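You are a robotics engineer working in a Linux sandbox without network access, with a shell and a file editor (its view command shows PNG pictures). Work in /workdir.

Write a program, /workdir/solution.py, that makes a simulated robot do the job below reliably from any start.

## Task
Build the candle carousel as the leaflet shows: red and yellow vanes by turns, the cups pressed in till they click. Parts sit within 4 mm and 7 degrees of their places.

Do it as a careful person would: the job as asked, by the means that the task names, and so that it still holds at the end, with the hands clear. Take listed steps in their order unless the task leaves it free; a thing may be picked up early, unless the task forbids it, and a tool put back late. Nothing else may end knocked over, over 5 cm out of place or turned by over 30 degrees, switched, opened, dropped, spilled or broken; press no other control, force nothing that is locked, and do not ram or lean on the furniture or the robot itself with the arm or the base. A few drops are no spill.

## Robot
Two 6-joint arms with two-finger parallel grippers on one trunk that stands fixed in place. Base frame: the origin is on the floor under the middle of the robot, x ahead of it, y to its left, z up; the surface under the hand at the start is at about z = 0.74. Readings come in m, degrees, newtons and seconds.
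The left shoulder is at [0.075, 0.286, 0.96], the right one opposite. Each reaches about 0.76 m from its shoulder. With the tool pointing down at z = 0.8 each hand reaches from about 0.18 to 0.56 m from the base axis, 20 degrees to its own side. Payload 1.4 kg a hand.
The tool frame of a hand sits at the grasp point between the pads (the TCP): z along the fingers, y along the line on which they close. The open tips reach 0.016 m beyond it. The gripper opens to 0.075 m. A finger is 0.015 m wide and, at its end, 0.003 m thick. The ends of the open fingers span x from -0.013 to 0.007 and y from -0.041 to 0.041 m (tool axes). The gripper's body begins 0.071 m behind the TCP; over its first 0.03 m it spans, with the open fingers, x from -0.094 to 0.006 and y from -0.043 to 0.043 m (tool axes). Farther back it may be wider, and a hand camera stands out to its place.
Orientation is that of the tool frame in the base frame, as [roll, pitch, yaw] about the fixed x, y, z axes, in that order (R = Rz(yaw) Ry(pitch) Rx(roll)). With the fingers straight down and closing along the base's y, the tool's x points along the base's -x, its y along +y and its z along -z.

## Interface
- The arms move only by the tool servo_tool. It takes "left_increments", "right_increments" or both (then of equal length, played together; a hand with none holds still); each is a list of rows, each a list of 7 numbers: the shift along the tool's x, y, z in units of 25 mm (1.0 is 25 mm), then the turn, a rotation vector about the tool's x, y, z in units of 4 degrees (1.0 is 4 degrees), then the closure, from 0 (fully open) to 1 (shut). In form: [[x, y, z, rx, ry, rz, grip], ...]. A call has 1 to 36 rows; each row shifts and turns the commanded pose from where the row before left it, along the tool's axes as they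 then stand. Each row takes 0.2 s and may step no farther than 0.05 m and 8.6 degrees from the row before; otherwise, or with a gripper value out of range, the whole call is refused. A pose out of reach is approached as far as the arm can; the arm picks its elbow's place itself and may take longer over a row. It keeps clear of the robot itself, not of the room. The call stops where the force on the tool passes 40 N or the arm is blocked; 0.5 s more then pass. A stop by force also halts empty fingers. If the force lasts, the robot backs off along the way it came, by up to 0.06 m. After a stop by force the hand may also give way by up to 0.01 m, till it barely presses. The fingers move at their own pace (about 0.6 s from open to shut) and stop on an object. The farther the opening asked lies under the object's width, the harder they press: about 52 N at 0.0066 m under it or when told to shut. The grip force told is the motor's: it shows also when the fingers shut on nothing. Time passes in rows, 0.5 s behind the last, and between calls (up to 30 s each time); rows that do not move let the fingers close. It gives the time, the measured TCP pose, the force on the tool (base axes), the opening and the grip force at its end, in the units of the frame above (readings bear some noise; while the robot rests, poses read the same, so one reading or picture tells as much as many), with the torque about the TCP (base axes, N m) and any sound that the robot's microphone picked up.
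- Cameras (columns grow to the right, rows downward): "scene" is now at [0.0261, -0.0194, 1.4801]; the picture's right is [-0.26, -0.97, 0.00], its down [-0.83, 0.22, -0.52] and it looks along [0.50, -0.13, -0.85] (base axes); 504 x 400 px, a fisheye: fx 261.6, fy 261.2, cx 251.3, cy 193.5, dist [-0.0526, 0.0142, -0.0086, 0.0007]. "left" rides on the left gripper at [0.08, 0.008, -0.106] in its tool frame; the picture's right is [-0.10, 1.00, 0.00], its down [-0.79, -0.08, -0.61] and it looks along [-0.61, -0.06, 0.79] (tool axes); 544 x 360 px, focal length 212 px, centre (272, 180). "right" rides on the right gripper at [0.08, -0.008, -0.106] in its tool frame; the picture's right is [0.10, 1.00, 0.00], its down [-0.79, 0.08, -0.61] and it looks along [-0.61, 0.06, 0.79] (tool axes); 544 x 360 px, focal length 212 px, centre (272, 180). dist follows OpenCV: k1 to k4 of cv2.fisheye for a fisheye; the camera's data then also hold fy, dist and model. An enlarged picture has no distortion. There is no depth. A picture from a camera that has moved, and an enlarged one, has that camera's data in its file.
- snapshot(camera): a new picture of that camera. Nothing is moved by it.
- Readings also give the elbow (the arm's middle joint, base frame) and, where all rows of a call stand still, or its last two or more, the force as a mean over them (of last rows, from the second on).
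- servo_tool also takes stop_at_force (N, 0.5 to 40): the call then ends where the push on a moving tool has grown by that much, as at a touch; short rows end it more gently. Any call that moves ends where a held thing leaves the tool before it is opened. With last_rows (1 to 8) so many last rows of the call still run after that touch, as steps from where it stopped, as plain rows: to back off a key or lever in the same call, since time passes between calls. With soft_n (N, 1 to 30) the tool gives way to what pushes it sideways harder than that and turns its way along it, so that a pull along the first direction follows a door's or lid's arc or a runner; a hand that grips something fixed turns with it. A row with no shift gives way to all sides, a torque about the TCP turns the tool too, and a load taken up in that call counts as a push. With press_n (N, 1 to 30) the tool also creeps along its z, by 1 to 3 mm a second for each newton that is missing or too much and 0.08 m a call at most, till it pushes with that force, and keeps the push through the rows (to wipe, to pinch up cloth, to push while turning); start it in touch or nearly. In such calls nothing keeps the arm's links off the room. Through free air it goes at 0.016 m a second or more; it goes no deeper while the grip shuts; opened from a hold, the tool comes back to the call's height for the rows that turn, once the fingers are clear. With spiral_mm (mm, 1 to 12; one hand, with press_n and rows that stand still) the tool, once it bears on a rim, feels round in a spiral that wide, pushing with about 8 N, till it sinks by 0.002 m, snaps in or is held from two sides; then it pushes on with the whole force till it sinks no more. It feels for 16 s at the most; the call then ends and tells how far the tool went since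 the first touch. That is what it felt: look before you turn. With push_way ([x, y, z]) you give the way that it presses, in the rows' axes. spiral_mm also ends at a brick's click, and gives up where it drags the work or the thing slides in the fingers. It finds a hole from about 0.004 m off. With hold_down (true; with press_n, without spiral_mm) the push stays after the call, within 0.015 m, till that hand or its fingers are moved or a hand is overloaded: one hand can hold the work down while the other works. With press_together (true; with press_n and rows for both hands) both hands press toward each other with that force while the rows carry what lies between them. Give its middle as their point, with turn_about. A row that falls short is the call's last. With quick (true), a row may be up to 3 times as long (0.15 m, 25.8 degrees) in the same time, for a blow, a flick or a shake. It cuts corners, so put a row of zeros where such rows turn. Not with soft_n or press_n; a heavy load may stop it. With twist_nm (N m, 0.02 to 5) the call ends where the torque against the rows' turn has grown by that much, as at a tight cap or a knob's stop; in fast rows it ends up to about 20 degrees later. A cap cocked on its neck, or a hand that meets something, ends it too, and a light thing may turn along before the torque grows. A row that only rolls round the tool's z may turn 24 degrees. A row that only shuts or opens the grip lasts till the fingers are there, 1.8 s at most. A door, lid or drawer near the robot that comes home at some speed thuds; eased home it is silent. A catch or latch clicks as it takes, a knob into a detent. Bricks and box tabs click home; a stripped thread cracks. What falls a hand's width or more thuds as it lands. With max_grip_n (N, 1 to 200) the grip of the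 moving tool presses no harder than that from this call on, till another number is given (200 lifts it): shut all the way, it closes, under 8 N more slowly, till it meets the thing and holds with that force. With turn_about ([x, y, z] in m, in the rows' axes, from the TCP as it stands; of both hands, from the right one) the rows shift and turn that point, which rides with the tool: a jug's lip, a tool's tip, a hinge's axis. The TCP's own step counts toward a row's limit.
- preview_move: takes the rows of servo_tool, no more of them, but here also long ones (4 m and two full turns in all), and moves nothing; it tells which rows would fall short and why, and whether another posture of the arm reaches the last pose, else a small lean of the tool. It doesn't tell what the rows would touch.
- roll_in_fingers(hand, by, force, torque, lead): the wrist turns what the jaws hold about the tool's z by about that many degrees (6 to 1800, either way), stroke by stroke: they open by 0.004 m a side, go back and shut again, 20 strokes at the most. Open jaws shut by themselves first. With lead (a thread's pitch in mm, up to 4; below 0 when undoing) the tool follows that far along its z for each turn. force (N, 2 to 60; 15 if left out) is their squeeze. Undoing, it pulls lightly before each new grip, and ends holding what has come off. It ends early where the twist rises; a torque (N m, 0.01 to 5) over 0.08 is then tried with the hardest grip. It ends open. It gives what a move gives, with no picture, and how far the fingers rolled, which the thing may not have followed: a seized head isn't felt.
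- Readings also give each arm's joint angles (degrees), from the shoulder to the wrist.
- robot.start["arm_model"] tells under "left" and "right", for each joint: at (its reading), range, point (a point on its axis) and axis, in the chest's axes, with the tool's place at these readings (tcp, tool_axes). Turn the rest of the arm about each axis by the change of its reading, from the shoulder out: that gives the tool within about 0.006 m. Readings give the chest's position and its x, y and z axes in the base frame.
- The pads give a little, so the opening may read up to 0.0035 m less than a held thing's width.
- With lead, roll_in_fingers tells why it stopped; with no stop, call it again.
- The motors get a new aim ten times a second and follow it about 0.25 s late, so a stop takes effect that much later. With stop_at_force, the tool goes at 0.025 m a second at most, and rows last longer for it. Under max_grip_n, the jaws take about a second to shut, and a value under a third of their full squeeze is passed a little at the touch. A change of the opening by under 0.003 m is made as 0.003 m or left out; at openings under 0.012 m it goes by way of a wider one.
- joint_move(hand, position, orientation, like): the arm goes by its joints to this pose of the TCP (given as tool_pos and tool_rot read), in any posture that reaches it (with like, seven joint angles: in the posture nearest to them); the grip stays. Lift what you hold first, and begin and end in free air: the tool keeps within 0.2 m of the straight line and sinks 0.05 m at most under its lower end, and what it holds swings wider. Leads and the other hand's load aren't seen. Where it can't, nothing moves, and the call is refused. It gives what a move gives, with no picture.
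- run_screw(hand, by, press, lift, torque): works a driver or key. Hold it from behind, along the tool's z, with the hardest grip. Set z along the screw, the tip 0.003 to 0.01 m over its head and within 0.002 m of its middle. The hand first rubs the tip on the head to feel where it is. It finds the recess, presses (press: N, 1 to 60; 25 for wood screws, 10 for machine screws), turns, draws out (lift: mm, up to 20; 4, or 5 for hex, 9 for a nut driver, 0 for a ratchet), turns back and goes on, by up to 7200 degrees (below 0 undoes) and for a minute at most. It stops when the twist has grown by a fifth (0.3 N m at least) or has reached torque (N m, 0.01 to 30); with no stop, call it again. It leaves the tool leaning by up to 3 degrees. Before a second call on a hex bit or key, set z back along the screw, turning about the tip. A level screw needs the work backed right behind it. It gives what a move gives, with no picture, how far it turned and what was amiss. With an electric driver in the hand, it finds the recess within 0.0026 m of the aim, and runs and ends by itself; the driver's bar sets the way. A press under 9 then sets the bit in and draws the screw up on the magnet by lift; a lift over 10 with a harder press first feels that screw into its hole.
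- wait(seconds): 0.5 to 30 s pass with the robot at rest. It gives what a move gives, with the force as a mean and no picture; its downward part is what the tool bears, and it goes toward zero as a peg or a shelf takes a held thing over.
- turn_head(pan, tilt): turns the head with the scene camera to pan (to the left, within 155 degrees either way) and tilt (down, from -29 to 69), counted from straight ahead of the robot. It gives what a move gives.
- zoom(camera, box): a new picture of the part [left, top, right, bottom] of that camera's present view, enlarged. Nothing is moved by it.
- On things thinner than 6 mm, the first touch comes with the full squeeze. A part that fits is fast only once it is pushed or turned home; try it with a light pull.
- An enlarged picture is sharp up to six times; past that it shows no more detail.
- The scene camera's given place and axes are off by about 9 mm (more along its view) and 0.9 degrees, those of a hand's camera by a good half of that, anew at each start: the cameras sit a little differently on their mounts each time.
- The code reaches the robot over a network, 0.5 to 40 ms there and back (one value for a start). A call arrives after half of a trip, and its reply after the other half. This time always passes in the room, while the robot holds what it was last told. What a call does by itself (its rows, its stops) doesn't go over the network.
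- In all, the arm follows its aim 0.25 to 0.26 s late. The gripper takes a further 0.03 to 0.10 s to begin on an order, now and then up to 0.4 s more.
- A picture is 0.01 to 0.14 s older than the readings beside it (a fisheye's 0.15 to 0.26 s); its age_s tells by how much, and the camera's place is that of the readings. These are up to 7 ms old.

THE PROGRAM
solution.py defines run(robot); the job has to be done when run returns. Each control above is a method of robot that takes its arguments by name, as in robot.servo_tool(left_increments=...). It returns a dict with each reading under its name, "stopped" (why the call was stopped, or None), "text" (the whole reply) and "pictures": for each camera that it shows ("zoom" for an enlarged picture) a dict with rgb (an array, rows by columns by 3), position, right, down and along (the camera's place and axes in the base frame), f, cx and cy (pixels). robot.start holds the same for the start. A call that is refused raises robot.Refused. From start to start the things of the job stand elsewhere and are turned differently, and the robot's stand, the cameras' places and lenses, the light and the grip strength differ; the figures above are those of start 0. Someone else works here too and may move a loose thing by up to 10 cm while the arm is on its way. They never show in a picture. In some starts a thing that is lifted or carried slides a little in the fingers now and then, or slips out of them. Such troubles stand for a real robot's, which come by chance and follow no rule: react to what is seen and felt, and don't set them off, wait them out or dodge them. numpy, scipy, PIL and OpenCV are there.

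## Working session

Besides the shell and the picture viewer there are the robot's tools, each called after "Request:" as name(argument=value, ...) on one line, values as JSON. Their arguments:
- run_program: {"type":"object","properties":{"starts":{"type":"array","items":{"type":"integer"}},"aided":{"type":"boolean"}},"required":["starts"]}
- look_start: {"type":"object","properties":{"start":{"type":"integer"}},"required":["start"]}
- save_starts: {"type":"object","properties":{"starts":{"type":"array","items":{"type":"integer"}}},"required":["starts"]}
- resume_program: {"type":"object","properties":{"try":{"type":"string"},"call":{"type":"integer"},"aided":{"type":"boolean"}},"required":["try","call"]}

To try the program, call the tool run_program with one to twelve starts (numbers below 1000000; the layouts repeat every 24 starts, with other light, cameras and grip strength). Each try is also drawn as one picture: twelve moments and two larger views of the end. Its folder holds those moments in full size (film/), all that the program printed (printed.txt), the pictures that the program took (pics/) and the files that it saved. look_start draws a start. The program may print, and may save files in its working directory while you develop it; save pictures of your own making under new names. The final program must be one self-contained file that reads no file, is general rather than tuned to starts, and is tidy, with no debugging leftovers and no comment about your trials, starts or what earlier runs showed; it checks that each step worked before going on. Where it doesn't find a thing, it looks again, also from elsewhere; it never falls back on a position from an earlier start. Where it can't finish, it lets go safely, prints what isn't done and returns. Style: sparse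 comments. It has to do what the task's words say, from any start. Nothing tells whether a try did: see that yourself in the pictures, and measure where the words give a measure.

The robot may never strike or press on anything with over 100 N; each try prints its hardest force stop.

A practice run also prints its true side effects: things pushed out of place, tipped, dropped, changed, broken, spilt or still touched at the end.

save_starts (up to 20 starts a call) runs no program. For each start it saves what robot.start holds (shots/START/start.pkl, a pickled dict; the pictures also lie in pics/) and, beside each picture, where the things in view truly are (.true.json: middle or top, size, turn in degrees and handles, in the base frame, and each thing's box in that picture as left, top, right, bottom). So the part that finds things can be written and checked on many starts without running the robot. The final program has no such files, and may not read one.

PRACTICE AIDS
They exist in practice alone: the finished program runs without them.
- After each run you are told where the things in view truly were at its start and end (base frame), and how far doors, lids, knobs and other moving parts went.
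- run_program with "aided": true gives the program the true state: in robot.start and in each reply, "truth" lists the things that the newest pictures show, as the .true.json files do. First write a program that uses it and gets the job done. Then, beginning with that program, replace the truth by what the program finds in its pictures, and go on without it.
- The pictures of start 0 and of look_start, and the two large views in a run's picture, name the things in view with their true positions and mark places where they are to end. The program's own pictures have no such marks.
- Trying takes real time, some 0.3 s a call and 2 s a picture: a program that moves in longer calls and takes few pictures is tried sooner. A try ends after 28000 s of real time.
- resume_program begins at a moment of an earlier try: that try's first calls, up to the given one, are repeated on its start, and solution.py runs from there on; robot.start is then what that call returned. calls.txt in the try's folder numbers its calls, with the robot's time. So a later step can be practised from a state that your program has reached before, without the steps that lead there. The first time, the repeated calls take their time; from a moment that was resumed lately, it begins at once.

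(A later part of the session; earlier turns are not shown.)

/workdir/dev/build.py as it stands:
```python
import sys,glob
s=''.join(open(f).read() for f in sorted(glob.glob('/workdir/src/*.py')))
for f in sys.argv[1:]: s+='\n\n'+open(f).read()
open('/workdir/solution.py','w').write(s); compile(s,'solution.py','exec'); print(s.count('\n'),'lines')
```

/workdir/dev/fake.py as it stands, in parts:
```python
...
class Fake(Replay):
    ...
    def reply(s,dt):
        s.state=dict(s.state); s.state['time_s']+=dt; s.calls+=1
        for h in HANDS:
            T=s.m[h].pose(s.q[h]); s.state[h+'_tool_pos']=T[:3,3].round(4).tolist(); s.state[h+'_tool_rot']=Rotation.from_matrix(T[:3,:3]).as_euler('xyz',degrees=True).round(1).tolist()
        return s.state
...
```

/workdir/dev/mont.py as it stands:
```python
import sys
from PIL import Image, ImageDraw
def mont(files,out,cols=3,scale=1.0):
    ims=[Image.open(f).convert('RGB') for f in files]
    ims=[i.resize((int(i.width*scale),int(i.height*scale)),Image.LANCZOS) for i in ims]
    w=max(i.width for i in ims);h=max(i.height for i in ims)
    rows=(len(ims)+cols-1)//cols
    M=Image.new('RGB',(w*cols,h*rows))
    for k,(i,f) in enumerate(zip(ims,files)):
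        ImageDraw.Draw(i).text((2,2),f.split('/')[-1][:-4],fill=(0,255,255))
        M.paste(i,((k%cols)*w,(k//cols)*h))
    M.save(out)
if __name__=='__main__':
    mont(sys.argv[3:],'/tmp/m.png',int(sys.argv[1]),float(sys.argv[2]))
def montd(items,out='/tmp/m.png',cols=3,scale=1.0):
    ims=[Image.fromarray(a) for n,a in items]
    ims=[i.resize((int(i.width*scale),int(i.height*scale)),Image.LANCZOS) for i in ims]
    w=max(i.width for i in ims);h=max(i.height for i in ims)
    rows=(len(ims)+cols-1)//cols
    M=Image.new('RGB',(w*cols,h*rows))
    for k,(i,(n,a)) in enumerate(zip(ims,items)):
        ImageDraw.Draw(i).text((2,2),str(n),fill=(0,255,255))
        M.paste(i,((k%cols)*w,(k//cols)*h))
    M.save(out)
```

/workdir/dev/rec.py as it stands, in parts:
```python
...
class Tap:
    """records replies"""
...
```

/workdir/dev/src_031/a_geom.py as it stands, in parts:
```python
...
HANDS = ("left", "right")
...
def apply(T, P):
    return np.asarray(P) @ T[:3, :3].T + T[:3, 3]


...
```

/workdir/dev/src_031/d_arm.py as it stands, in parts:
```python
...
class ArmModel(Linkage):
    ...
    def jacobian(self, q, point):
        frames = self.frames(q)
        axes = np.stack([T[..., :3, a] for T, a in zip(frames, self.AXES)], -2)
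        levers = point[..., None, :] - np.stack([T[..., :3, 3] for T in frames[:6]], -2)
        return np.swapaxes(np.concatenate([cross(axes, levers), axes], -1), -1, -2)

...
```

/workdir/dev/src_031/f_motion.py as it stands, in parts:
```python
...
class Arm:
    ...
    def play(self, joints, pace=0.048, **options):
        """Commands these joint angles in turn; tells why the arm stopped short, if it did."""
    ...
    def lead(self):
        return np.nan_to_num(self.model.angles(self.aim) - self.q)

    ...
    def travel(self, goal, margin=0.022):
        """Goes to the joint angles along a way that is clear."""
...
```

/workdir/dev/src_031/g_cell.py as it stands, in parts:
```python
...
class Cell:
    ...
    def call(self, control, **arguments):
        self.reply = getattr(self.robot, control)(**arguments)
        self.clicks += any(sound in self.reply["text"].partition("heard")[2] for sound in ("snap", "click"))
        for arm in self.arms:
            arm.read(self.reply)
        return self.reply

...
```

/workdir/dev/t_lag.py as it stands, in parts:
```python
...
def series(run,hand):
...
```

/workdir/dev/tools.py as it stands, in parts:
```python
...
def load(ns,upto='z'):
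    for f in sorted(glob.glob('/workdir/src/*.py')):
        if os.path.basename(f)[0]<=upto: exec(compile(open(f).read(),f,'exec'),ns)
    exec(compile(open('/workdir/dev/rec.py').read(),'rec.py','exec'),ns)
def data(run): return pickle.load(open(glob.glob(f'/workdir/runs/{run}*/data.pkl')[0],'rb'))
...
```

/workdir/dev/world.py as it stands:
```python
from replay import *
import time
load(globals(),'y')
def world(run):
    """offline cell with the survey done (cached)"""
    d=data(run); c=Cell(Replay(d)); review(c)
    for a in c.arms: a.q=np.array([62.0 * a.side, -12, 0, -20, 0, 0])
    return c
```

Request:
look_start(start=19)

```text
time_s: 0.0
left_tool_pos: [0.2831, 0.4308, 0.9921]
left_tool_rot: [179.5, -0.3, -180.0]
left_contact_force: [0.6, 0.0, 0.5]
left_ft_torque: [0.0, -0.01, -0.02]
left_opening: 0.0749
left_grip_force: 0.0
left_joint angles: [-25.7, 5.5, 0.0, 96.1, 78.4, 90.6, -25.7]
left_elbow: [0.101, 0.3199, 1.223]
right_tool_pos: [0.2359, -0.4899, 0.992]
right_tool_rot: [-179.4, -0.4, 180.0]
right_contact_force: [0.5, 0.1, 0.3]
right_ft_torque: [-0.01, 0.0, -0.01]
right_opening: 0.0749
right_grip_force: 0.1
right_joint angles: [-40.5, 3.9, 0.0, 98.0, 78.1, 90.7, -40.5]
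right_elbow: [0.0889, -0.324, 1.2229]
chest position: [0.0001, -0.0001, 0.96]
chest axes: [[1.0, 0.0004, 0.0], [-0.0004, 1.0, 0.0], [0.0, 0.0, 1.0]]
head pan, tilt: [-21.1, 68.8]
pictures: runs/032_start19/pics/000_scene.png, runs/032_start19/pics/000_right.png, runs/032_start19/pics/000_left.png
```

View /workdir/runs/032_start19/pics/000_scene.png

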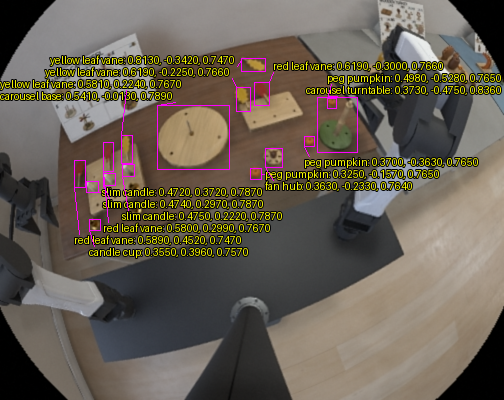

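```bash
cd /workdir; ls runs/031_start67/ | grep "^[ok]" | sort -t_ -k1 | awk '{n=substr($1,2,4)+0; if(n>=1060 && n<=1120) print}'; ls runs/031_start67/pics | tail -5; cat dev/show.py
```

```text
k1071_closer.pkl
k1091_closer.pkl
k1106_closer.pkl
o1068_0.jpg
o1071_0.jpg
o1087_0.jpg
o1091_0.jpg
o1102_0.jpg
o1106_0.jpg
o1117_0.jpg
988_zoom.png
989_zoom.json
989_zoom.png
990_zoom.json
990_zoom.png
import sys,glob
sys.path.insert(0,'/workdir/dev')
from mont import mont
run=glob.glob('/workdir/runs/%s*'%sys.argv[1])[0]; cols=int(sys.argv[2]); sc=float(sys.argv[3])
fs=[f for n in sys.argv[4:] for f in sorted(glob.glob('%s/o%04d_%s.jpg'%(run,int(n.split('_')[0]),n.split('_')[1] if '_' in n else '*')))]
mont(fs,'/tmp/m.png',cols,sc)
```

```bash
cd /workdir; cat > dev/t_path.py <<'E'
from t_lag import *
np.set_printoptions(precision=1,suppress=True,linewidth=200)
run,hand=sys.argv[1:3]; ns=[int(a) for a in sys.argv[3:]]
m,o=series(run,hand)
for p,x in zip(o,o[1:]):
    if x['n'] in ns: print(x['n'],'t',p['t'],x['t'],'before',p['q'],'qc',p['qc']); print(x['path'][:,1:4].T); print('  q',x['q'],'F',x['F'],'tq',x['tq'])
E
OMP_NUM_THREADS=1 python3 dev/t_path.py 031_start67 right 55 58 1076 1077 1094 1095 1109 1110; grep -n "^5[4-9]\b\|^107[5-8]\b" runs/031_start67/calls.txt | cut -c1-200
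```

```text
55 t 66.1 71.6 before [ 23.0  31.1  13.5 -76.1  28.5 -88.9] qc [ 22.8  31.0  13.9 -76.1  28.9 -88.5]
[[ 31.7  33.6  35.4  37.1  38.9  40.6  42.3  44.1  45.8  47.5  49.2  50.9  52.6  54.3  56.0  57.7  59.3  61.0  62.7  64.3]
 [ 13.4   9.4   5.5   1.7  -2.2  -6.0  -9.8 -13.6 -17.4 -21.2 -25.0 -28.7 -32.5 -36.2 -39.9 -43.6 -47.3 -51.0 -54.6 -58.3]
 [-75.6 -72.1 -68.7 -65.3 -62.0 -58.6 -55.3 -52.0 -48.6 -45.3 -42.0 -38.8 -35.5 -32.2 -29.0 -25.8 -22.5 -19.3 -16.1 -12.9]]
  q [ 22.5  63.0 -56.4 -16.5   5.1  51.6] F [-0.1  0.2 -0.7] tq [ 0.0 -0.1 -0.0]
58 t 71.6 75.7 before [ 22.5  63.0 -56.4 -16.5   5.1  51.6] qc [ 22.3  64.3 -58.3 -12.9   4.8  52.2]
[[ 63.3  59.9  56.5  53.1  49.6  45.9  42.1  38.2  34.1  29.8]
 [-57.5 -49.4 -41.2 -32.9 -24.2 -15.3  -6.1   3.5  13.5  24.1]
 [-13.6 -21.7 -29.9 -38.3 -47.0 -56.0 -65.2 -74.9 -85.0 -95.6]]
  q [ 38.9  30.8  22.2 -95.2 -29.3  91.2] F [0.9 1.3 0.6] tq [ 0.0  0.0 -0.0]
1076 t 1677.5 1678.8 before [ -12.8   80.9  -34.7 -119.5    7.4  -94.2] qc [ -12.8   81.0  -34.6 -118.5    7.1  -94.3]
[[  82.4   83.6   85.0   86.4]
 [ -36.9  -39.3  -42.0  -44.9]
 [-117.5 -116.3 -114.9 -113.5]]
  q [ -12.6   86.2  -45.4 -113.6    6.9  -94.3] F [-4.9  2.0  0.5] tq [ 0.0 -0.1 -0.0]
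1077 t 1678.8 1680.3 before [ -12.6   86.2  -45.4 -113.6    6.9  -94.3] qc [ -12.6   86.4  -44.9 -113.5    6.9  -94.5]
[[  86.4   88.1   89.9   92.1   95.2]
 [ -45.1  -48.5  -52.2  -56.7  -62.9]
 [-112.9 -111.1 -109.2 -106.9 -103.7]]
  q [ -12.4   95.7  -68.6 -104.9    6.5  -94.6] F [-2.3  0.5  3.4] tq [-0.0 -0.1  0.1]
1094 t 1708.1 1709.6 before [ -12.6   81.6  -36.1 -119.1    7.4  -93.9] qc [ -12.7   82.2  -36.8 -118.0    7.4  -93.9]
[[  83.6   84.8   86.0   87.4]
 [ -39.2  -41.7  -44.3  -47.2]
 [-116.7 -115.2 -113.5 -111.8]]
  q [ -12.5   87.0  -47.4 -112.2    7.4  -93.9] F [-5.2 -0.1  2.1] tq [-0.0 -0.1  0.0]
1095 t 1709.6 1711.5 before [ -12.5   87.0  -47.4 -112.2    7.4  -93.9] qc [ -12.5   87.4  -47.2 -111.8    7.3  -94.2]
[[  87.8   89.6   91.4   93.6   97.0]
 [ -48.1  -51.4  -55.0  -59.6  -66.6]
 [-111.3 -109.6 -107.7 -105.4 -101.8]]
  q [ -12.6   93.3  -64.7 -110.1    7.8  -95.3] F [-30.8   3.5  17.8] tq [-0.1  0.2 -0.1]
1109 t 1734.1 1735.4 before [ -12.5   80.7  -35.2 -118.8    7.1  -94.0] qc [ -12.4   81.5  -35.8 -117.8    6.9  -94.1]
[[  82.8   84.1   85.5   87.0]
 [ -38.2  -40.6  -43.2  -46.0]
 [-116.9 -115.8 -114.6 -113.3]]
  q [ -12.4   86.0  -45.1 -114.2    7.0  -94.1] F [-4.4  0.2  1.3] tq [-0.0  0.0  0.0]
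1110 t 1735.4 1736.8 before [ -12.4   86.0  -45.1 -114.2    7.0  -94.1] qc [ -12.2   87.0  -46.0 -113.3    6.6  -94.2]
[[  88.6   90.6   93.0   96.4]
 [ -49.2  -53.0  -57.8  -64.5]
 [-111.7 -109.8 -107.5 -104.1]]
  q [ -12.3   92.2  -60.7 -109.4    6.8  -94.1] F [-2.6  0.7  1.7] tq [-0.0 -0.1  0.0]
54:54 67.1 s snapshot
55:55 71.6 s servo_tool
56:56 72.7 s wait
57:57 72.7 s snapshot
58:58 75.7 s servo_tool
59:59 76.4 s joint_move
1075:1075 1677.5 s servo_tool
1076:1076 1678.8 s servo_tool
1077:1077 1680.3 s servo_tool
1078:1078 1682.5 s servo_tool
```

```bash
cd /workdir; cat > dev/x_sing.py <<'E'
def run(robot):
    robot=Tap(robot)
    c=Cell(robot); a=c.arms[1]
    def show(t): print(t,'t%.1f'%c.reply['time_s'],'q',a.q[1:4],'lead',a.lead()[1:4],'F',a.force,'pos',a.reading[:3,3]*1000,c.reply['stopped'])
    for base in ([-12,77,-45,-113,7,-94],[-12,60,-45,-60,7,-94]):
      for n in (4,12):
        q0=np.array(base,float); a.travel(q0); show('start')
        q1=q0+[0,10,-20,10,0,0]
        t=np.linspace(0,1,n+1)[1:]
        if n==4: t=np.array([.17,.37,.62,1])
        a.play(q0+t[:,None]*(q1-q0)); show('step%d'%n)
        for i in range(3): c.call('wait',seconds=.5); show('  wait')
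        a.play(q1+t[:,None]*(q0-q1)); show('back%d'%n)
        c.call('wait',seconds=.5); show('  wait')
E
python3 dev/build.py dev/rec.py dev/x_sing.py
```

```text
3018 lines
```

Request:
run_program(starts=[19])

```text
start 19: the program ran to its end; ended at 42 s after 28 calls; force stops 0; side effects: none; picture: runs/033_start19/film.png
truly, at the start (base frame, m): carousel base middle [0.541, -0.013, 0.789], turned -31.0 degrees; carousel turntable middle [0.373, -0.475, 0.836], turned 166.0 degrees; peg pumpkin middle [0.498, -0.528, 0.765], turned 36.0 degrees; slim candle middle [0.472, 0.372, 0.787], turned -89.0 degrees; peg pumpkin middle [0.325, -0.157, 0.765], turned 112.0 degrees; slim candle middle [0.474, 0.297, 0.787], turned -89.0 degrees; peg pumpkin middle [0.37, -0.363, 0.765], turned 66.0 degrees; slim candle middle [0.475, 0.222, 0.787], turned -89.0 degrees; fan hub middle [0.363, -0.233, 0.764], turned 8.0 degrees; red leaf vane middle [0.589, 0.452, 0.747], turned 3.0 degrees; yellow leaf vane middle [0.581, 0.224, 0.767], turned 2.0 degrees; red leaf vane middle [0.58, 0.299, 0.767], turned 2.0 degrees; yellow leaf vane middle [0.619, -0.225, 0.766], turned 0.0 degrees; red leaf vane middle [0.619, -0.3, 0.766], turned 0.0 degrees; yellow leaf vane middle [0.813, -0.342, 0.747], turned -141.0 degrees; candle cup middle [0.355, 0.396, 0.757], turned 77.0 degrees
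truly, at the end (base frame, m): carousel base middle [0.541, -0.013, 0.789], turned -31.0 degrees; carousel turntable middle [0.384, -0.477, 0.836], turned 166.0 degrees; peg pumpkin middle [0.498, -0.528, 0.765], turned 36.0 degrees; slim candle middle [0.472, 0.372, 0.787], turned -89.0 degrees; peg pumpkin middle [0.325, -0.157, 0.765], turned 112.0 degrees; slim candle middle [0.474, 0.297, 0.787], turned -89.0 degrees; peg pumpkin middle [0.37, -0.363, 0.765], turned 66.0 degrees; slim candle middle [0.475, 0.222, 0.787], turned -89.0 degrees; fan hub middle [0.363, -0.233, 0.764], turned 8.0 degrees; red leaf vane middle [0.589, 0.452, 0.747], turned 3.0 degrees; yellow leaf vane middle [0.581, 0.224, 0.767], turned 2.0 degrees; red leaf vane middle [0.58, 0.299, 0.767], turned 2.0 degrees; yellow leaf vane middle [0.619, -0.225, 0.766], turned 0.0 degrees; red leaf vane middle [0.619, -0.3, 0.766], turned 0.0 degrees; yellow leaf vane middle [0.812, -0.337, 0.747], turned -140.0 degrees; candle cup middle [0.355, 0.396, 0.757], turned 77.0 degrees
  80.1  -42.3 -110.4] lead [-3.1 -2.7 -2.6] F [ 2.9 -1.1 -0.8] pos [ 791.6 -391.5  836.2] None
start t12.2 q [  78.2  -40.7 -112.2] lead [-1.8 -4.7 -1.2] F [-0.7 -0.2 -0.2] pos [ 792.7 -391.0  853.4] None
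step12 t15.1 q [  85.1  -55.0 -105.1] lead [  1.9 -10.0   2.1] F [-4.3  0.8  1.8] pos [ 808.4 -394.1  854.1] None
  wait t16.2 q [  85.0  -54.9 -105.2] lead [  2.0 -10.1   2.2] F [-3.7 -0.1  0.7] pos [ 808.4 -394.2  854.6] None
  wait t17.2 q [  85.0  -54.9 -105.2] lead [  2.0 -10.1   2.2] F [-2.8  0.7  1.1] pos [ 808.4 -394.2  854.6] None
  wait t18.2 q [  85.0  -55.0 -105.1] lead [  2.0 -10.0   2.1] F [-2.7 -0.1  1.4] pos [ 808.5 -394.2  854.7] None
back12 t21.2 q [  79.7  -41.5 -110.7] lead [-2.7 -3.5 -2.3] F [ 2.1 -0.1 -1.4] pos [ 790.5 -391.1  836.3] None
  wait t22.2 q [  79.7  -41.5 -110.7] lead [-2.7 -3.5 -2.3] F [ 1.6  0.3 -0.5] pos [ 790.5 -391.1  836.2] None
start t23.9 q [ 65.2 -56.0 -53.3] lead [-6.8  6.4 -7.1] F [-4.2  0.1 -0.9] pos [ 734.7 -377.8  924.7] None
step4 t25.5 q [ 73.7 -65.1 -45.9] lead [-3.7  0.1 -4.1] F [-7.3  1.6 -2.0] pos [ 727.3 -377.9  872.9] None
  wait t26.5 q [ 72.7 -60.3 -46.8] lead [-2.7 -4.7 -3.2] F [-22.5   4.9   1.1] pos [ 717.6 -375.7  853.8] None
  wait t27.2 q [ 73.9 -59.7 -47.0] lead [-3.9 -5.3 -3.0] F [ 2.4  0.0 -0.5] pos [ 713.8 -374.4  836.8] stopped (right hand): the arm was blocked (hand on something outside); the commanded pose is now the measured one
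  wait t28.2 q [ 74.3 -59.6 -46.4] lead [-4.3 -5.4 -3.6] F [ 3.6 -1.3 -1.3] pos [ 710.6 -374.1  830.4] None
back4 t29.6 q [ 64.6 -43.2 -54.9] lead [-4.6 -1.8 -5.1] F [ 4.5 -0.7  0.8] pos [ 698.9 -372.3  846.9] None
  wait t30.6 q [ 64.7 -43.5 -55.4] lead [-4.7 -1.5 -4.6] F [3.9 0.0 0.3] pos [ 701.3 -372.5  848.1] None
start t31.7 q [ 62.9 -49.3 -56.3] lead [-4.6 -0.3 -4.8] F [-3.3 -0.1 -1.0] pos [ 726.4 -376.8  910.7] None
step12 t35.0 q [ 70.4 -57.5 -49.1] lead [-0.4 -7.5 -0.9] F [-4.0  1.2 -0.5] pos [ 720.3 -375.6  866.2] None
  wait t36.0 q [ 70.7 -58.5 -48.6] lead [-0.7 -6.5 -1.4] F [-2.5  0.1  0.3] pos [ 721.1 -375.9  867.5] None
  wait t37.0 q [ 70.7 -58.5 -48.6] lead [-0.7 -6.5 -1.4] F [-2.2  0.3 -0.5] pos [ 721.1 -375.9  867.5] None
  wait t38.1 q [ 70.7 -58.5 -48.6] lead [-0.7 -6.5 -1.4] F [-3.1  0.6  1.0] pos [ 721.1 -375.9  867.5] None
back12 t41.0 q [ 64.3 -42.8 -55.6] lead [-4.3 -2.2 -4.4] F [ 4.1 -1.4 -1.4] pos [ 700.4 -373.2  848.6] None
  wait t42.0 q [ 64.4 -42.9 -55.5] lead [-4.4 -2.1 -4.5] F [ 1.9 -1.3 -0.7] pos [ 700.3 -373.0  848.1] None
```

```bash
cd /workdir; cat runs/033_start19/printed.txt | head -14; cat runs/033_start19/log.txt
```

```text
start t4.4 q [  77.2  -45.3 -112.5] lead [ 0.4 -0.1 -0.8] F [-3.5  0.5  0.8] pos [ 805.4 -392.1  905.3] None
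step4 t5.7 q [  85.9  -64.7 -103.8] lead [ 1.1 -0.3  0.8] F [-3.7  0.5 -0.3] pos [ 822.1 -397.0  918.6] None
  wait t6.7 q [  85.5  -62.5 -104.3] lead [ 1.5 -2.5  1.3] F [-9.5  1.8  1.4] pos [ 820.2 -396.5  907.5] None
  wait t7.8 q [  85.9  -57.0 -104.2] lead [ 1.1 -8.0  1.2] F [-24.3   5.5   3.5] pos [ 810.3 -394.4  856.2] None
  wait t8.5 q [  87.4  -56.2 -103.6] lead [-0.4 -8.8  0.6] F [ 2.7 -1.3 -0.7] pos [ 805.0 -393.9  829.1] stopped (right hand): the arm was blocked (hand on something outside); the commanded pose is now the measured one
back4 t9.8 q [  79.8  -41.5 -109.8] lead [-2.8 -3.5 -3.2] F [ 5.1 -2.2 -1.9] pos [ 789.0 -390.8  830.3] None
  wait t10.9 q [  80.1  -42.3 -110.4] lead [-3.1 -2.7 -2.6] F [ 2.9 -1.1 -0.8] pos [ 791.6 -391.5  836.2] None
start t12.2 q [  78.2  -40.7 -112.2] lead [-1.8 -4.7 -1.2] F [-0.7 -0.2 -0.2] pos [ 792.7 -391.0  853.4] None
step12 t15.1 q [  85.1  -55.0 -105.1] lead [  1.9 -10.0   2.1] F [-4.3  0.8  1.8] pos [ 808.4 -394.1  854.1] None
  wait t16.2 q [  85.0  -54.9 -105.2] lead [  2.0 -10.1   2.2] F [-3.7 -0.1  0.7] pos [ 808.4 -394.2  854.6] None
  wait t17.2 q [  85.0  -54.9 -105.2] lead [  2.0 -10.1   2.2] F [-2.8  0.7  1.1] pos [ 808.4 -394.2  854.6] None
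  wait t18.2 q [  85.0  -55.0 -105.1] lead [  2.0 -10.0   2.1] F [-2.7 -0.1  1.4] pos [ 808.5 -394.2  854.7] None
back12 t21.2 q [  79.7  -41.5 -110.7] lead [-2.7 -3.5 -2.3] F [ 2.1 -0.1 -1.4] pos [ 790.5 -391.1  836.3] None
  wait t22.2 q [  79.7  -41.5 -110.7] lead [-2.7 -3.5 -2.3] F [ 1.6  0.3 -0.5] pos [ 790.5 -391.1  836.2] None
5 8/9 TEXT wait stopped (right hand): the arm was blocked (hand on something outside); the commanded pose is now the measured one
18 27/25 TEXT wait stopped (right hand): the arm was blocked (hand on something outside); the commanded pose is now the measured one
```

View /workdir/runs/033_start19/film.png

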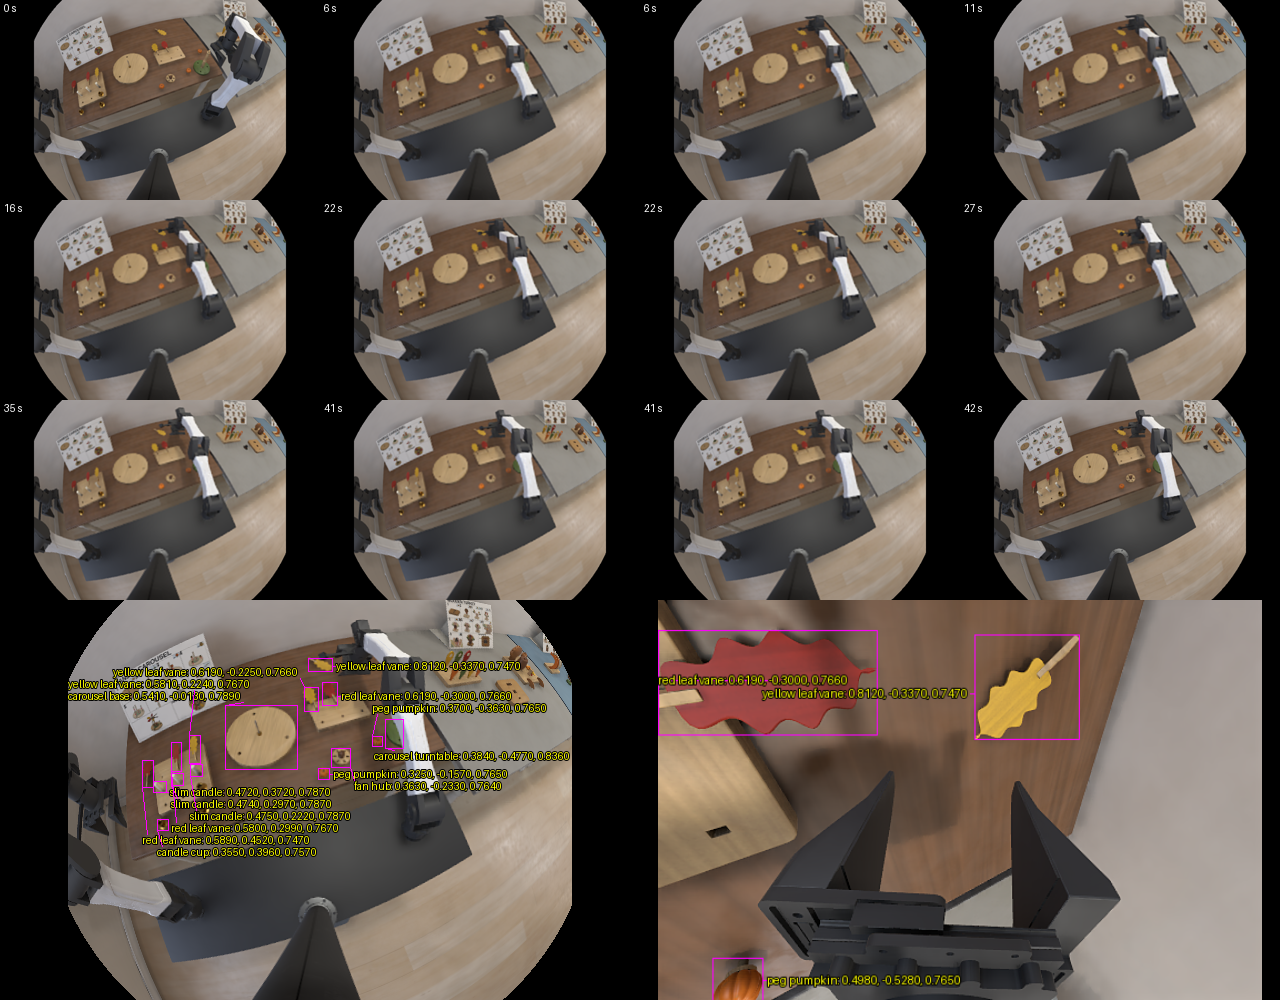

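```bash
cd /workdir; cat > dev/x_sing.py <<'E'
def run(robot):
    robot=Tap(robot)
    c=Cell(robot); a=c.arms[1]
    def show(t): print(t,'t%.1f'%c.reply['time_s'],'q',a.q[1:4],'lead',a.lead()[1:4],'F',a.force,'z %.0f'%(a.reading[2,3]*1000),'STOP' if c.reply['stopped'] else '')
    for pitch,up in((-75,0),(-30,-12)):
      for q3 in (-35,-45,-50,-54,-58,-62):
        q=np.array([-20,28+up-.5*q3,q3,0,7,-90.]); q[3]=pitch-q[1]-q[2]
        a.travel(q); show('q3 %d'%q3)
        for i in range(2):
            c.call('wait',seconds=2); show('  wait')
            if c.reply['stopped']: a.aim,a.aim_lost=a.reading,True; break
E
python3 dev/build.py dev/rec.py dev/x_sing.py
```

```text
3015 lines
```

Request:
run_program(starts=[19], aided=true)

```text
start 19: the program ran to its end; ended at 76 s after 36 calls; force stops 0; side effects: none; picture: runs/034_start19/film.png
truly, at the start (base frame, m): carousel base middle [0.541, -0.013, 0.789], turned -31.0 degrees; carousel turntable middle [0.373, -0.475, 0.836], turned 166.0 degrees; peg pumpkin middle [0.498, -0.528, 0.765], turned 36.0 degrees; slim candle middle [0.472, 0.372, 0.787], turned -89.0 degrees; peg pumpkin middle [0.325, -0.157, 0.765], turned 112.0 degrees; slim candle middle [0.474, 0.297, 0.787], turned -89.0 degrees; peg pumpkin middle [0.37, -0.363, 0.765], turned 66.0 degrees; slim candle middle [0.475, 0.222, 0.787], turned -89.0 degrees; fan hub middle [0.363, -0.233, 0.764], turned 8.0 degrees; red leaf vane middle [0.589, 0.452, 0.747], turned 3.0 degrees; yellow leaf vane middle [0.581, 0.224, 0.767], turned 2.0 degrees; red leaf vane middle [0.58, 0.299, 0.767], turned 2.0 degrees; yellow leaf vane middle [0.619, -0.225, 0.766], turned 0.0 degrees; red leaf vane middle [0.619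, -0.3, 0.766], turned 0.0 degrees; yellow leaf vane middle [0.813, -0.342, 0.747], turned -141.0 degrees; candle cup middle [0.355, 0.396, 0.757], turned 77.0 degrees
truly, at the end (base frame, m): carousel base middle [0.541, -0.013, 0.789], turned -31.0 degrees; carousel turntable middle [0.373, -0.475, 0.836], turned 166.0 degrees; peg pumpkin middle [0.498, -0.528, 0.765], turned 36.0 degrees; slim candle middle [0.472, 0.372, 0.787], turned -89.0 degrees; peg pumpkin middle [0.325, -0.157, 0.765], turned 112.0 degrees; slim candle middle [0.474, 0.297, 0.787], turned -89.0 degrees; peg pumpkin middle [0.37, -0.363, 0.765], turned 66.0 degrees; slim candle middle [0.475, 0.222, 0.787], turned -89.0 degrees; fan hub middle [0.363, -0.233, 0.764], turned 8.0 degrees; red leaf vane middle [0.589, 0.452, 0.747], turned 3.0 degrees; yellow leaf vane middle [0.581, 0.224, 0.767], turned 2.0 degrees; red leaf vane middle [0.58, 0.299, 0.767], turned 2.0 degrees; yellow leaf vane middle [0.619, -0.225, 0.766], turned 0.0 degrees; red leaf vane middle [0.619, -0.3, 0.766], turned 0.0 degrees; yellow leaf vane middle [0.813, -0.342, 0.747], turned -141.0 degrees; candle cup middle [0.355, 0.396, 0.757], turned 77.0 degrees
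5 -49.2 -78.6] lead [ 1.1 -1.2  0.9] F [-2.8  1.4 -0.7] z 1107 
  wait t18.5 q [ 52.5 -49.3 -78.5] lead [ 1.1 -1.1  0.9] F [-3.2  1.1 -1.5] z 1108 
  wait t21.0 q [ 52.4 -49.1 -78.7] lead [ 1.2 -1.3  1.1] F [-3.4  1.1 -0.9] z 1108 
q3 -54 t21.8 q [ 54.6 -52.9 -76.5] lead [ 1.4 -2.2  1.4] F [-3.8  1.7 -1.1] z 1104 
  wait t24.3 q [ 54.6 -53.1 -76.5] lead [ 1.4 -2.0  1.3] F [-3.3  1.7 -1.6] z 1106 
  wait t26.9 q [ 54.7 -53.4 -76.3] lead [ 1.3 -1.8  1.2] F [-2.9  0.6 -0.8] z 1106 
q3 -58 t27.8 q [ 56.1 -56.4 -75.1] lead [ 1.9 -2.8  1.9] F [-3.3  0.8 -2.5] z 1109 
  wait t30.3 q [ 56.1 -56.4 -74.9] lead [ 1.9 -2.8  1.7] F [-3.6  1.1 -0.4] z 1109 
  wait t32.9 q [ 56.1 -56.4 -74.9] lead [ 1.9 -2.7  1.7] F [-3.8  0.3 -0.4] z 1109 
q3 -62 t33.9 q [ 57.6 -59.1 -73.2] lead [ 2.4 -4.0  2.1] F [-3.1  0.6 -1.0] z 1107 
  wait t36.4 q [ 57.9 -60.5 -72.9] lead [ 2.1 -2.6  1.8] F [-3.7  0.8 -1.1] z 1114 
  wait t39.0 q [ 57.9 -60.7 -72.9] lead [ 2.0 -2.5  1.7] F [-2.5  1.5 -0.5] z 1114 
q3 -35 t41.1 q [ 34.9 -37.5 -26.2] lead [-0.3 -0.6 -0.3] F [ 2.6 -0.7  0.9] z 1043 
  wait t43.6 q [ 34.6 -37.2 -26.4] lead [-0.1 -0.9 -0.1] F [ 1.6 -0.3  1.0] z 1044 
  wait t46.1 q [ 34.6 -37.1 -26.5] lead [-0.0 -1.0 -0.0] F [ 1.8 -0.3  1.3] z 1044 
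q3 -45 t47.1 q [ 38.0 -44.7 -24.2] lead [ 1.5 -1.8  1.2] F [-3.6  1.4 -0.8] z 1055 
  wait t49.6 q [ 38.0 -44.7 -24.1] lead [ 1.5 -1.7  1.1] F [-1.8  0.9 -1.2] z 1055 
  wait t52.1 q [ 38.0 -44.7 -24.1] lead [ 1.5 -1.7  1.1] F [-1.7  0.3 -0.8] z 1055 
q3 -50 t53.1 q [ 41.2 -50.5 -21.1] lead [ 0.8 -1.0  0.6] F [-3.6  0.6 -1.9] z 1055 
  wait t55.6 q [ 41.4 -51.3 -20.9] lead [ 0.6 -0.2  0.4] F [-1.6  0.7 -0.6] z 1058 
  wait t58.1 q [ 41.4 -51.3 -20.9] lead [ 0.6 -0.2  0.4] F [-1.9  0.9 -1.1] z 1058 
q3 -54 t59.2 q [ 43.2 -55.1 -19.0] lead [ 0.8 -0.4  0.6] F [-2.5  1.6 -1.3] z 1061 
  wait t61.7 q [ 43.3 -55.0 -19.0] lead [ 0.7 -0.5  0.5] F [-3.2  1.1 -1.7] z 1060 
  wait t64.2 q [ 43.4 -55.2 -18.9] lead [ 0.6 -0.3  0.4] F [-2.8  0.9 -1.7] z 1060 
q3 -58 t65.2 q [ 44.5 -57.4 -17.8] lead [ 1.4 -1.8  1.3] F [-2.2  1.2 -0.3] z 1060 
  wait t67.7 q [ 44.5 -57.4 -17.9] lead [ 1.4 -1.8  1.4] F [-2.0  0.7 -0.6] z 1060 
  wait t70.3 q [ 44.6 -57.5 -17.8] lead [ 1.4 -1.7  1.3] F [-1.9  0.4 -1.2] z 1060 
q3 -62 t71.1 q [ 46.5 -61.4 -15.4] lead [ 1.7 -2.4  1.6] F [-2.5  1.1 -1.1] z 1060 
  wait t73.6 q [ 46.8 -61.6 -15.1] lead [ 1.5 -2.1  1.3] F [-2.4  0.8 -0.1] z 1059 
  wait t76.2 q [ 47.0 -61.9 -14.9] lead [ 1.3 -1.8  1.2] F [-1.8  0.5  0.1] z 1059
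```

```bash
cd /workdir; cat runs/034_start19/printed.txt
```

```text
q3 -35 t4.2 q [ 45.6 -35.6 -85.1] lead [ 0.5  0.2 -0.7] F [-4.0  1.2 -0.8] z 1101 
  wait t6.7 q [ 45.6 -35.6 -85.1] lead [ 0.5  0.2 -0.8] F [-2.2  1.6 -1.0] z 1102 
  wait t9.2 q [ 45.5 -35.6 -85.3] lead [ 0.6  0.2 -0.6] F [-2.3  0.7  0.4] z 1102 
q3 -45 t10.2 q [ 50.5 -44.8 -80.6] lead [ 0.6 -0.6  0.4] F [-3.9  1.8 -2.4] z 1102 
  wait t12.7 q [ 50.5 -44.7 -80.6] lead [ 0.6 -0.7  0.5] F [-2.7  1.7 -2.1] z 1102 
  wait t15.2 q [ 50.5 -44.8 -80.5] lead [ 0.6 -0.6  0.4] F [-2.8  1.2 -0.7] z 1102 
q3 -50 t16.0 q [ 52.5 -49.2 -78.6] lead [ 1.1 -1.2  0.9] F [-2.8  1.4 -0.7] z 1107 
  wait t18.5 q [ 52.5 -49.3 -78.5] lead [ 1.1 -1.1  0.9] F [-3.2  1.1 -1.5] z 1108 
  wait t21.0 q [ 52.4 -49.1 -78.7] lead [ 1.2 -1.3  1.1] F [-3.4  1.1 -0.9] z 1108 
q3 -54 t21.8 q [ 54.6 -52.9 -76.5] lead [ 1.4 -2.2  1.4] F [-3.8  1.7 -1.1] z 1104 
  wait t24.3 q [ 54.6 -53.1 -76.5] lead [ 1.4 -2.0  1.3] F [-3.3  1.7 -1.6] z 1106 
  wait t26.9 q [ 54.7 -53.4 -76.3] lead [ 1.3 -1.8  1.2] F [-2.9  0.6 -0.8] z 1106 
q3 -58 t27.8 q [ 56.1 -56.4 -75.1] lead [ 1.9 -2.8  1.9] F [-3.3  0.8 -2.5] z 1109 
  wait t30.3 q [ 56.1 -56.4 -74.9] lead [ 1.9 -2.8  1.7] F [-3.6  1.1 -0.4] z 1109 
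  wait t32.9 q [ 56.1 -56.4 -74.9] lead [ 1.9 -2.7  1.7] F [-3.8  0.3 -0.4] z 1109 
q3 -62 t33.9 q [ 57.6 -59.1 -73.2] lead [ 2.4 -4.0  2.1] F [-3.1  0.6 -1.0] z 1107 
  wait t36.4 q [ 57.9 -60.5 -72.9] lead [ 2.1 -2.6  1.8] F [-3.7  0.8 -1.1] z 1114 
  wait t39.0 q [ 57.9 -60.7 -72.9] lead [ 2.0 -2.5  1.7] F [-2.5  1.5 -0.5] z 1114 
q3 -35 t41.1 q [ 34.9 -37.5 -26.2] lead [-0.3 -0.6 -0.3] F [ 2.6 -0.7  0.9] z 1043 
  wait t43.6 q [ 34.6 -37.2 -26.4] lead [-0.1 -0.9 -0.1] F [ 1.6 -0.3  1.0] z 1044 
  wait t46.1 q [ 34.6 -37.1 -26.5] lead [-0.0 -1.0 -0.0] F [ 1.8 -0.3  1.3] z 1044 
q3 -45 t47.1 q [ 38.0 -44.7 -24.2] lead [ 1.5 -1.8  1.2] F [-3.6  1.4 -0.8] z 1055 
  wait t49.6 q [ 38.0 -44.7 -24.1] lead [ 1.5 -1.7  1.1] F [-1.8  0.9 -1.2] z 1055 
  wait t52.1 q [ 38.0 -44.7 -24.1] lead [ 1.5 -1.7  1.1] F [-1.7  0.3 -0.8] z 1055 
q3 -50 t53.1 q [ 41.2 -50.5 -21.1] lead [ 0.8 -1.0  0.6] F [-3.6  0.6 -1.9] z 1055 
  wait t55.6 q [ 41.4 -51.3 -20.9] lead [ 0.6 -0.2  0.4] F [-1.6  0.7 -0.6] z 1058 
  wait t58.1 q [ 41.4 -51.3 -20.9] lead [ 0.6 -0.2  0.4] F [-1.9  0.9 -1.1] z 1058 
q3 -54 t59.2 q [ 43.2 -55.1 -19.0] lead [ 0.8 -0.4  0.6] F [-2.5  1.6 -1.3] z 1061 
  wait t61.7 q [ 43.3 -55.0 -19.0] lead [ 0.7 -0.5  0.5] F [-3.2  1.1 -1.7] z 1060 
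  wait t64.2 q [ 43.4 -55.2 -18.9] lead [ 0.6 -0.3  0.4] F [-2.8  0.9 -1.7] z 1060 
q3 -58 t65.2 q [ 44.5 -57.4 -17.8] lead [ 1.4 -1.8  1.3] F [-2.2  1.2 -0.3] z 1060 
  wait t67.7 q [ 44.5 -57.4 -17.9] lead [ 1.4 -1.8  1.4] F [-2.0  0.7 -0.6] z 1060 
  wait t70.3 q [ 44.6 -57.5 -17.8] lead [ 1.4 -1.7  1.3] F [-1.9  0.4 -1.2] z 1060 
q3 -62 t71.1 q [ 46.5 -61.4 -15.4] lead [ 1.7 -2.4  1.6] F [-2.5  1.1 -1.1] z 1060 
  wait t73.6 q [ 46.8 -61.6 -15.1] lead [ 1.5 -2.1  1.3] F [-2.4  0.8 -0.1] z 1059 
  wait t76.2 q [ 47.0 -61.9 -14.9] lead [ 1.3 -1.8  1.2] F [-1.8  0.5  0.1] z 1059 
```

```bash
cd /workdir; cat > dev/t_q3.py <<'E'
from t_lag import *
import glob,os
np.set_printoptions(precision=1,suppress=True,linewidth=200)
for D in sorted(glob.glob('/workdir/runs/02[89]*')+glob.glob('/workdir/runs/03[01]*')):
    run=os.path.basename(D)
    if not os.path.exists(D+'/data.pkl'): continue
    for hand in HANDS:
        m,o=series(run,hand)
        f=[x for x in o if x['qc'][2]<-57]
        if run.endswith('67'): f=[x for x in f if x['n']<1060]
        if f: print(run,hand,' '.join('%d:%.0f(%.0f,%.0fN)'%(x['n'],x['qc'][2],(x['qc']-x['q'])[2],np.linalg.norm(x['F'])) for x in f[:22]))
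E
OMP_NUM_THREADS=1 python3 dev/t_q3.py
```

```text
028_start21 right 396:-60(-4,1N) 397:-57(-2,1N) 398:-57(-4,2N) 399:-61(-3,1N) 400:-61(-3,3N) 401:-63(-5,3N) 402:-67(-6,3N)
028_start23 right 226:-59(-2,5N) 227:-59(-2,4N) 228:-58(-1,2N) 229:-58(-1,1N) 230:-60(-2,4N)
029_start36 left 703:-57(-2,3N) 704:-63(-3,2N)
029_start38 right 392:-58(0,2N)
029_start40 right 990:-59(3,2N) 991:-58(3,2N) 992:-59(4,2N) 993:-59(3,3N) 995:-59(2,1N)
029_start43 left 408:-63(-0,4N) 409:-61(-0,4N) 410:-62(1,2N) 411:-61(3,3N) 417:-58(1,2N) 418:-59(2,4N) 432:-61(-5,2N) 433:-62(1,4N) 434:-60(2,3N) 439:-59(1,1N) 770:-64(-14,3N) 771:-65(-13,3N) 772:-63(-12,4N) 773:-67(-16,3N) 774:-68(-15,2N) 775:-68(-16,3N) 780:-68(-16,3N) 783:-68(-17,2N) 784:-68(-16,2N) 785:-68(-16,6N) 786:-68(-16,5N) 787:-68(-16,4N)
029_start43 right 481:-58(-3,4N) 482:-57(-3,2N) 484:-62(-6,4N) 485:-64(-6,5N) 486:-62(-4,2N) 487:-59(-3,2N) 492:-61(-6,1N) 493:-64(-6,1N) 505:-59(-5,5N) 508:-59(-5,4N) 514:-57(-5,4N) 515:-60(-6,3N) 516:-62(-5,2N) 517:-68(-9,10N) 518:-63(-4,5N) 519:-63(-4,3N) 520:-67(-9,11N) 521:-62(-4,4N) 522:-63(-5,3N) 588:-57(-1,2N) 589:-59(-0,4N) 592:-62(-4,12N)
030_start10 right 247:-60(-2,2N) 248:-58(-0,1N)
030_start11 right 240:-59(-1,3N)
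031_start27 right 415:-58(-1,2N)
031_start29 right 59:-57(-2,2N)
031_start30 right 460:-60(-3,2N) 1051:-58(3,1N)
031_start32 left 27:-58(-1,1N)
031_start34 left 30:-57(-2,2N) 829:-57(-4,4N)
031_start67 left 32:-58(0,1N) 723:-59(1,3N)
031_start67 right 55:-58(-2,1N)
```

```bash
cd /workdir; cat > dev/t_sag.py <<'E'
from t_lag import *
import glob,os
np.set_printoptions(precision=2,suppress=True,linewidth=200)
if not os.path.exists('/tmp/sag.pkl'):
    A=[]
    for D in sorted(glob.glob('/workdir/runs/02[89]*')+glob.glob('/workdir/runs/031*')):
        run=os.path.basename(D)
        if not os.path.exists(D+'/data.pkl'): continue
        for hand in HANDS:
            m,o=series(run,hand); m.errors[:]=0
            for x in o: x['J']=m.jacobian(x['q'],apply(x['rd'],[0,0,.03]))[:3]*np.pi/180*1000
            A.append((run,hand,[x for x in o if not(run.endswith('67') and x['n']>1060)]))
    pickle.dump(A,open('/tmp/sag.pkl','wb'))
A=pickle.load(open('/tmp/sag.pkl','rb'))
F=np.array([0.34, 0.75, 0.5, 0.45, 0.4, 0.25])
def sim(g=.25,gs=.15,big=2.,w=1.,fr=.8):
    E=[];Q=[];I=[]
    for run,hand,o in A:
        s=np.zeros(6); slow=np.zeros(6)
        for p,x in zip(o,o[1:]):
            if x['stop']: s=np.zeros(6); continue
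            if not np.isfinite(x['qc']).all() or not np.isfinite(p['q']).all(): continue
            dq=x['q']-p['q']; e=x['qc']-x['q']; free=np.linalg.norm(x['F'])<3.5
            k=w*np.clip(np.abs(dq)/big,0,1)
            s=s+k*(slow-s)
            if free and np.linalg.norm(p['F'])<3.5 and (np.abs(dq[1:4])>.4).all() and len(x['path'])<7 and not p['stop']:
                err=(s+fr*F*np.sign(dq)-e)*(np.abs(dq)>.4); E.append(x['J']@err); Q.append(x['q'][2]); I.append((run,x['n']))
            if free:
                obs=e-fr*F*np.sign(dq)
                s=s+g*(np.abs(dq)>.2)*(obs-s); s=np.clip(s,e-F,e+F)
                slow=slow+gs*(np.abs(dq)>1)*(obs-slow)
    return np.array(E),np.array(Q),I
for kw in [dict(w=0),dict(w=0,g=.5),dict(),dict(big=4),dict(big=1),dict(gs=.3),dict(gs=.3,big=4),dict(gs=.3,w=.5),dict(gs=.5,big=3),dict(w=0,fr=.6),dict(gs=.3,big=3,fr=.6)]:
    E,Q,I=sim(**kw); print(kw,len(E),'z',np.percentile(np.abs(E[:,2]),[50,90,99,99.8]),'ext',(Q<-30).sum(),np.percentile(np.abs(E[Q<-30,2]),[50,90,99]),'xy',np.percentile(np.linalg.norm(E[:,:2],axis=1),[50,90,99]))
E
OMP_NUM_THREADS=1 python3 dev/t_sag.py
```

```text
{'w': 0} 3230 z [ 1.17  4.38 12.31 16.82] ext 430 [ 1.98  6.71 16.40] xy [1.21 3.22 7.00]
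{'w': 0, 'g': 0.5} 3230 z [ 1.03  4.27 12.19 18.29] ext 430 [ 1.89  6.91 17.33] xy [1.06 3.01 6.51]
{} 3230 z [ 1.36  4.68 11.55 22.96] ext 430 [ 2.43  7.11 16.10] xy [1.22 3.17 7.98]
{'big': 4} 3230 z [ 1.26  4.66 11.22 19.05] ext 430 [ 2.08  6.89 14.81] xy [1.14 2.94 6.37]
{'big': 1} 3230 z [ 1.40  5.05 12.14 21.08] ext 430 [ 2.92  7.61 16.92] xy [1.31 3.48 9.75]
{'gs': 0.3} 3230 z [ 1.25  4.81 11.56 17.53] ext 430 [ 2.38  7.64 15.82] xy [1.15 3.14 7.31]
{'gs': 0.3, 'big': 4} 3230 z [ 1.21  4.55 11.13 18.03] ext 430 [ 1.99  7.09 15.10] xy [1.09 2.90 5.80]
{'gs': 0.3, 'w': 0.5} 3230 z [ 1.16  4.36 10.79 15.30] ext 430 [ 1.98  6.62 15.21] xy [1.09 2.84 5.85]
{'gs': 0.5, 'big': 3} 3230 z [ 1.12  4.54 11.02 17.27] ext 430 [ 2.18  7.49 15.48] xy [1.12 2.89 5.72]
{'w': 0, 'fr': 0.6} 3230 z [ 1.49  5.12 12.87 18.42] ext 430 [ 2.37  7.66 17.54] xy [1.21 3.09 6.71]
{'gs': 0.3, 'big': 3, 'fr': 0.6} 3230 z [ 1.53  5.28 11.80 17.82] ext 430 [ 2.65  7.61 15.83] xy [1.16 3.02 6.02]
```

```bash
cd /workdir; cat > dev/t_fits.py <<'E'
import glob,re,sys,collections
tot=collections.Counter(); 
for D in sorted(sum([glob.glob('/workdir/runs/%s*/log.txt'%r) for r in sys.argv[1:]],[])):
    cur=None; out=[]
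    for l in open(D):
        w=l.split()
        if len(w)<3: continue
        if w[2]=='ROUTE':
            cur=dict(n=w[0],kind=w[3]+(' vane' if w[4]=='vane' else ''),ev=[]); out.append(cur)
        elif cur and w[2] in('over','enter','rubbed','down','misfit','TROUBLE'):
            cur['ev'].append((w[2],w[3:]))
    for c in out:
        ev=c['ev']; n=sum(e[0]=='over' for e in ev)
        if n:
            tot[c['kind'].split()[-1],'fits']+=1
            if n>3 or sum(e[0]=='down' for e in ev)>1:
                tot[c['kind'].split()[-1],'retry']+=1
                print(D.split('/')[-2],c['n'],c['kind'],' '.join(e[0][0]+':'+('%s/%s'%tuple(x[:-1] for x in (e[1][1:3] if e[0]=='over' else e[1][:2])) if e[0]!='TROUBLE' else ' '.join(e[1])) for e in ev)[:330])
print(tot)
E
python3 dev/t_fits.py 028 029 031
```

```text
029_start36 937 yellow vane o:2.0/28.9 m:2.4/29.5 o:1.4/21.0 m:2.0/20.8 o:0.6/16.7 e:0.7/14.5 e:2.2/14.1 e:2.5/13.7 r:1.0/12.3 r:0.2/12.4 o:0.5/20.8 m:1.2/21.4 o:0.3/16.6 e:1.4/14.6 e:2.8/14.2 e:3.5/14.1 r:1.7/12.5 r:2.4/12.1 o:1.1/20.0 m:1.9/20.8 o:0.5/15.7 e:1.1/13.4 e:1.6/12.9 e:1.5/12.6 r:4.9/1.2 d:1.8/0.5 m:2.7/0.0
029_start43 345 cup o:1.7/23.8 m:2.0/24.1 o:0.7/15.8 m:0.3/15.9 o:1.8/11.8 e:2.3/11.2 e:3.9/9.6 e:4.1/10.2 r:2.0/9.5 r:2.3/9.2 o:0.9/15.9 m:1.3/15.5 o:0.2/12.7 e:1.0/9.7 e:0.7/7.5 e:0.4/7.1 d:0.5/6.6
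031_start29 255 pumpkin o:0.6/24.3 m:3.2/22.6 o:1.0/17.3 m:1.6/16.7 o:0.5/13.5 e:1.9/12.5 e:4.3/11.9 e:5.1/11.4 r:3.4/11.2 r:2.1/11.0 o:0.8/17.9 m:0.7/17.0 o:0.4/14.2 e:0.5/9.8 e:2.5/10.3 e:3.6/9.9 r:7.0/-1.0 d:7.0/-1.0 m:2.8/0.2
031_start30 549 candle o:0.7/28.8 m:2.2/28.0 o:0.3/21.4 m:0.4/21.1 o:0.2/18.7 e:2.0/16.1 e:3.7/15.2 e:3.9/15.0 r:2.7/14.7 r:2.0/14.6 o:0.6/22.2 m:1.0/22.0 o:0.8/18.2 e:0.5/15.7 e:1.1/13.7 e:0.6/13.0 r:1.1/9.9 d:0.2/1.3 m:0.6/0.3
031_start32 830 yellow vane o:0.9/26.9 m:0.3/29.0 o:0.9/21.5 m:0.8/22.0 o:0.7/17.6 e:2.9/17.8 e:2.3/17.8 e:2.9/17.7 r:1.0/17.2 r:0.8/17.1 o:1.4/21.9 m:1.4/22.0 o:2.1/18.4 e:2.4/17.5 e:4.2/17.6 e:4.2/17.4 r:1.5/17.4 r:1.9/17.3 o:1.3/19.0 m:2.0/19.1 o:2.0/16.6 e:0.3/12.2 e:0.2/11.1 e:0.9/8.8 d:1.7/4.2 m:2.9/3.6 d:1.6/3.3 m:2.3/3.5 d:1.2/3.2 m:2.1/3.3 o:0.3/2
031_start32 960 yellow vane o:1.0/26.1 m:2.0/25.4 o:0.2/19.0 m:2.7/19.9 o:1.0/16.5 e:1.5/16.3 e:2.4/15.2 e:2.8/14.9 r:2.6/8.5 d:1.7/6.7 m:3.1/4.5 d:3.8/4.0 m:3.7/2.8
031_start34 443 candle o:0.5/29.8 m:3.2/27.5 o:0.2/21.1 m:0.4/21.2 o:0.5/18.1 e:2.4/15.8 e:3.5/15.3 e:3.2/15.4 r:3.2/15.4 r:1.7/13.6 o:1.3/21.1 m:1.1/20.9 o:0.2/19.1 e:1.2/16.0 e:0.2/12.9 e:0.3/11.6 d:0.0/2.4 m:0.6/-0.4
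031_start67 293 pumpkin o:1.0/24.9 m:2.6/24.3 o:1.0/17.7 m:0.7/17.8 o:0.2/14.3 e:2.9/12.0 e:2.7/11.6 e:6.3/11.1 r:3.5/11.4 r:1.2/11.2 o:1.2/17.8 m:0.3/16.7 o:0.2/12.2 e:0.2/9.8 e:1.0/8.1 e:0.5/8.3 r:7.9/-0.8 d:7.9/-0.8 m:5.4/-0.0
Counter({('vane', 'fits'): 90, ('cup', 'fits'): 58, ('pumpkin', 'fits'): 49, ('candle', 'fits'): 48, ('turntable', 'fits'): 16, ('hub', 'fits'): 16, ('vane', 'retry'): 3, ('pumpkin', 'retry'): 2, ('candle', 'retry'): 2, ('cup', 'retry'): 1})
```

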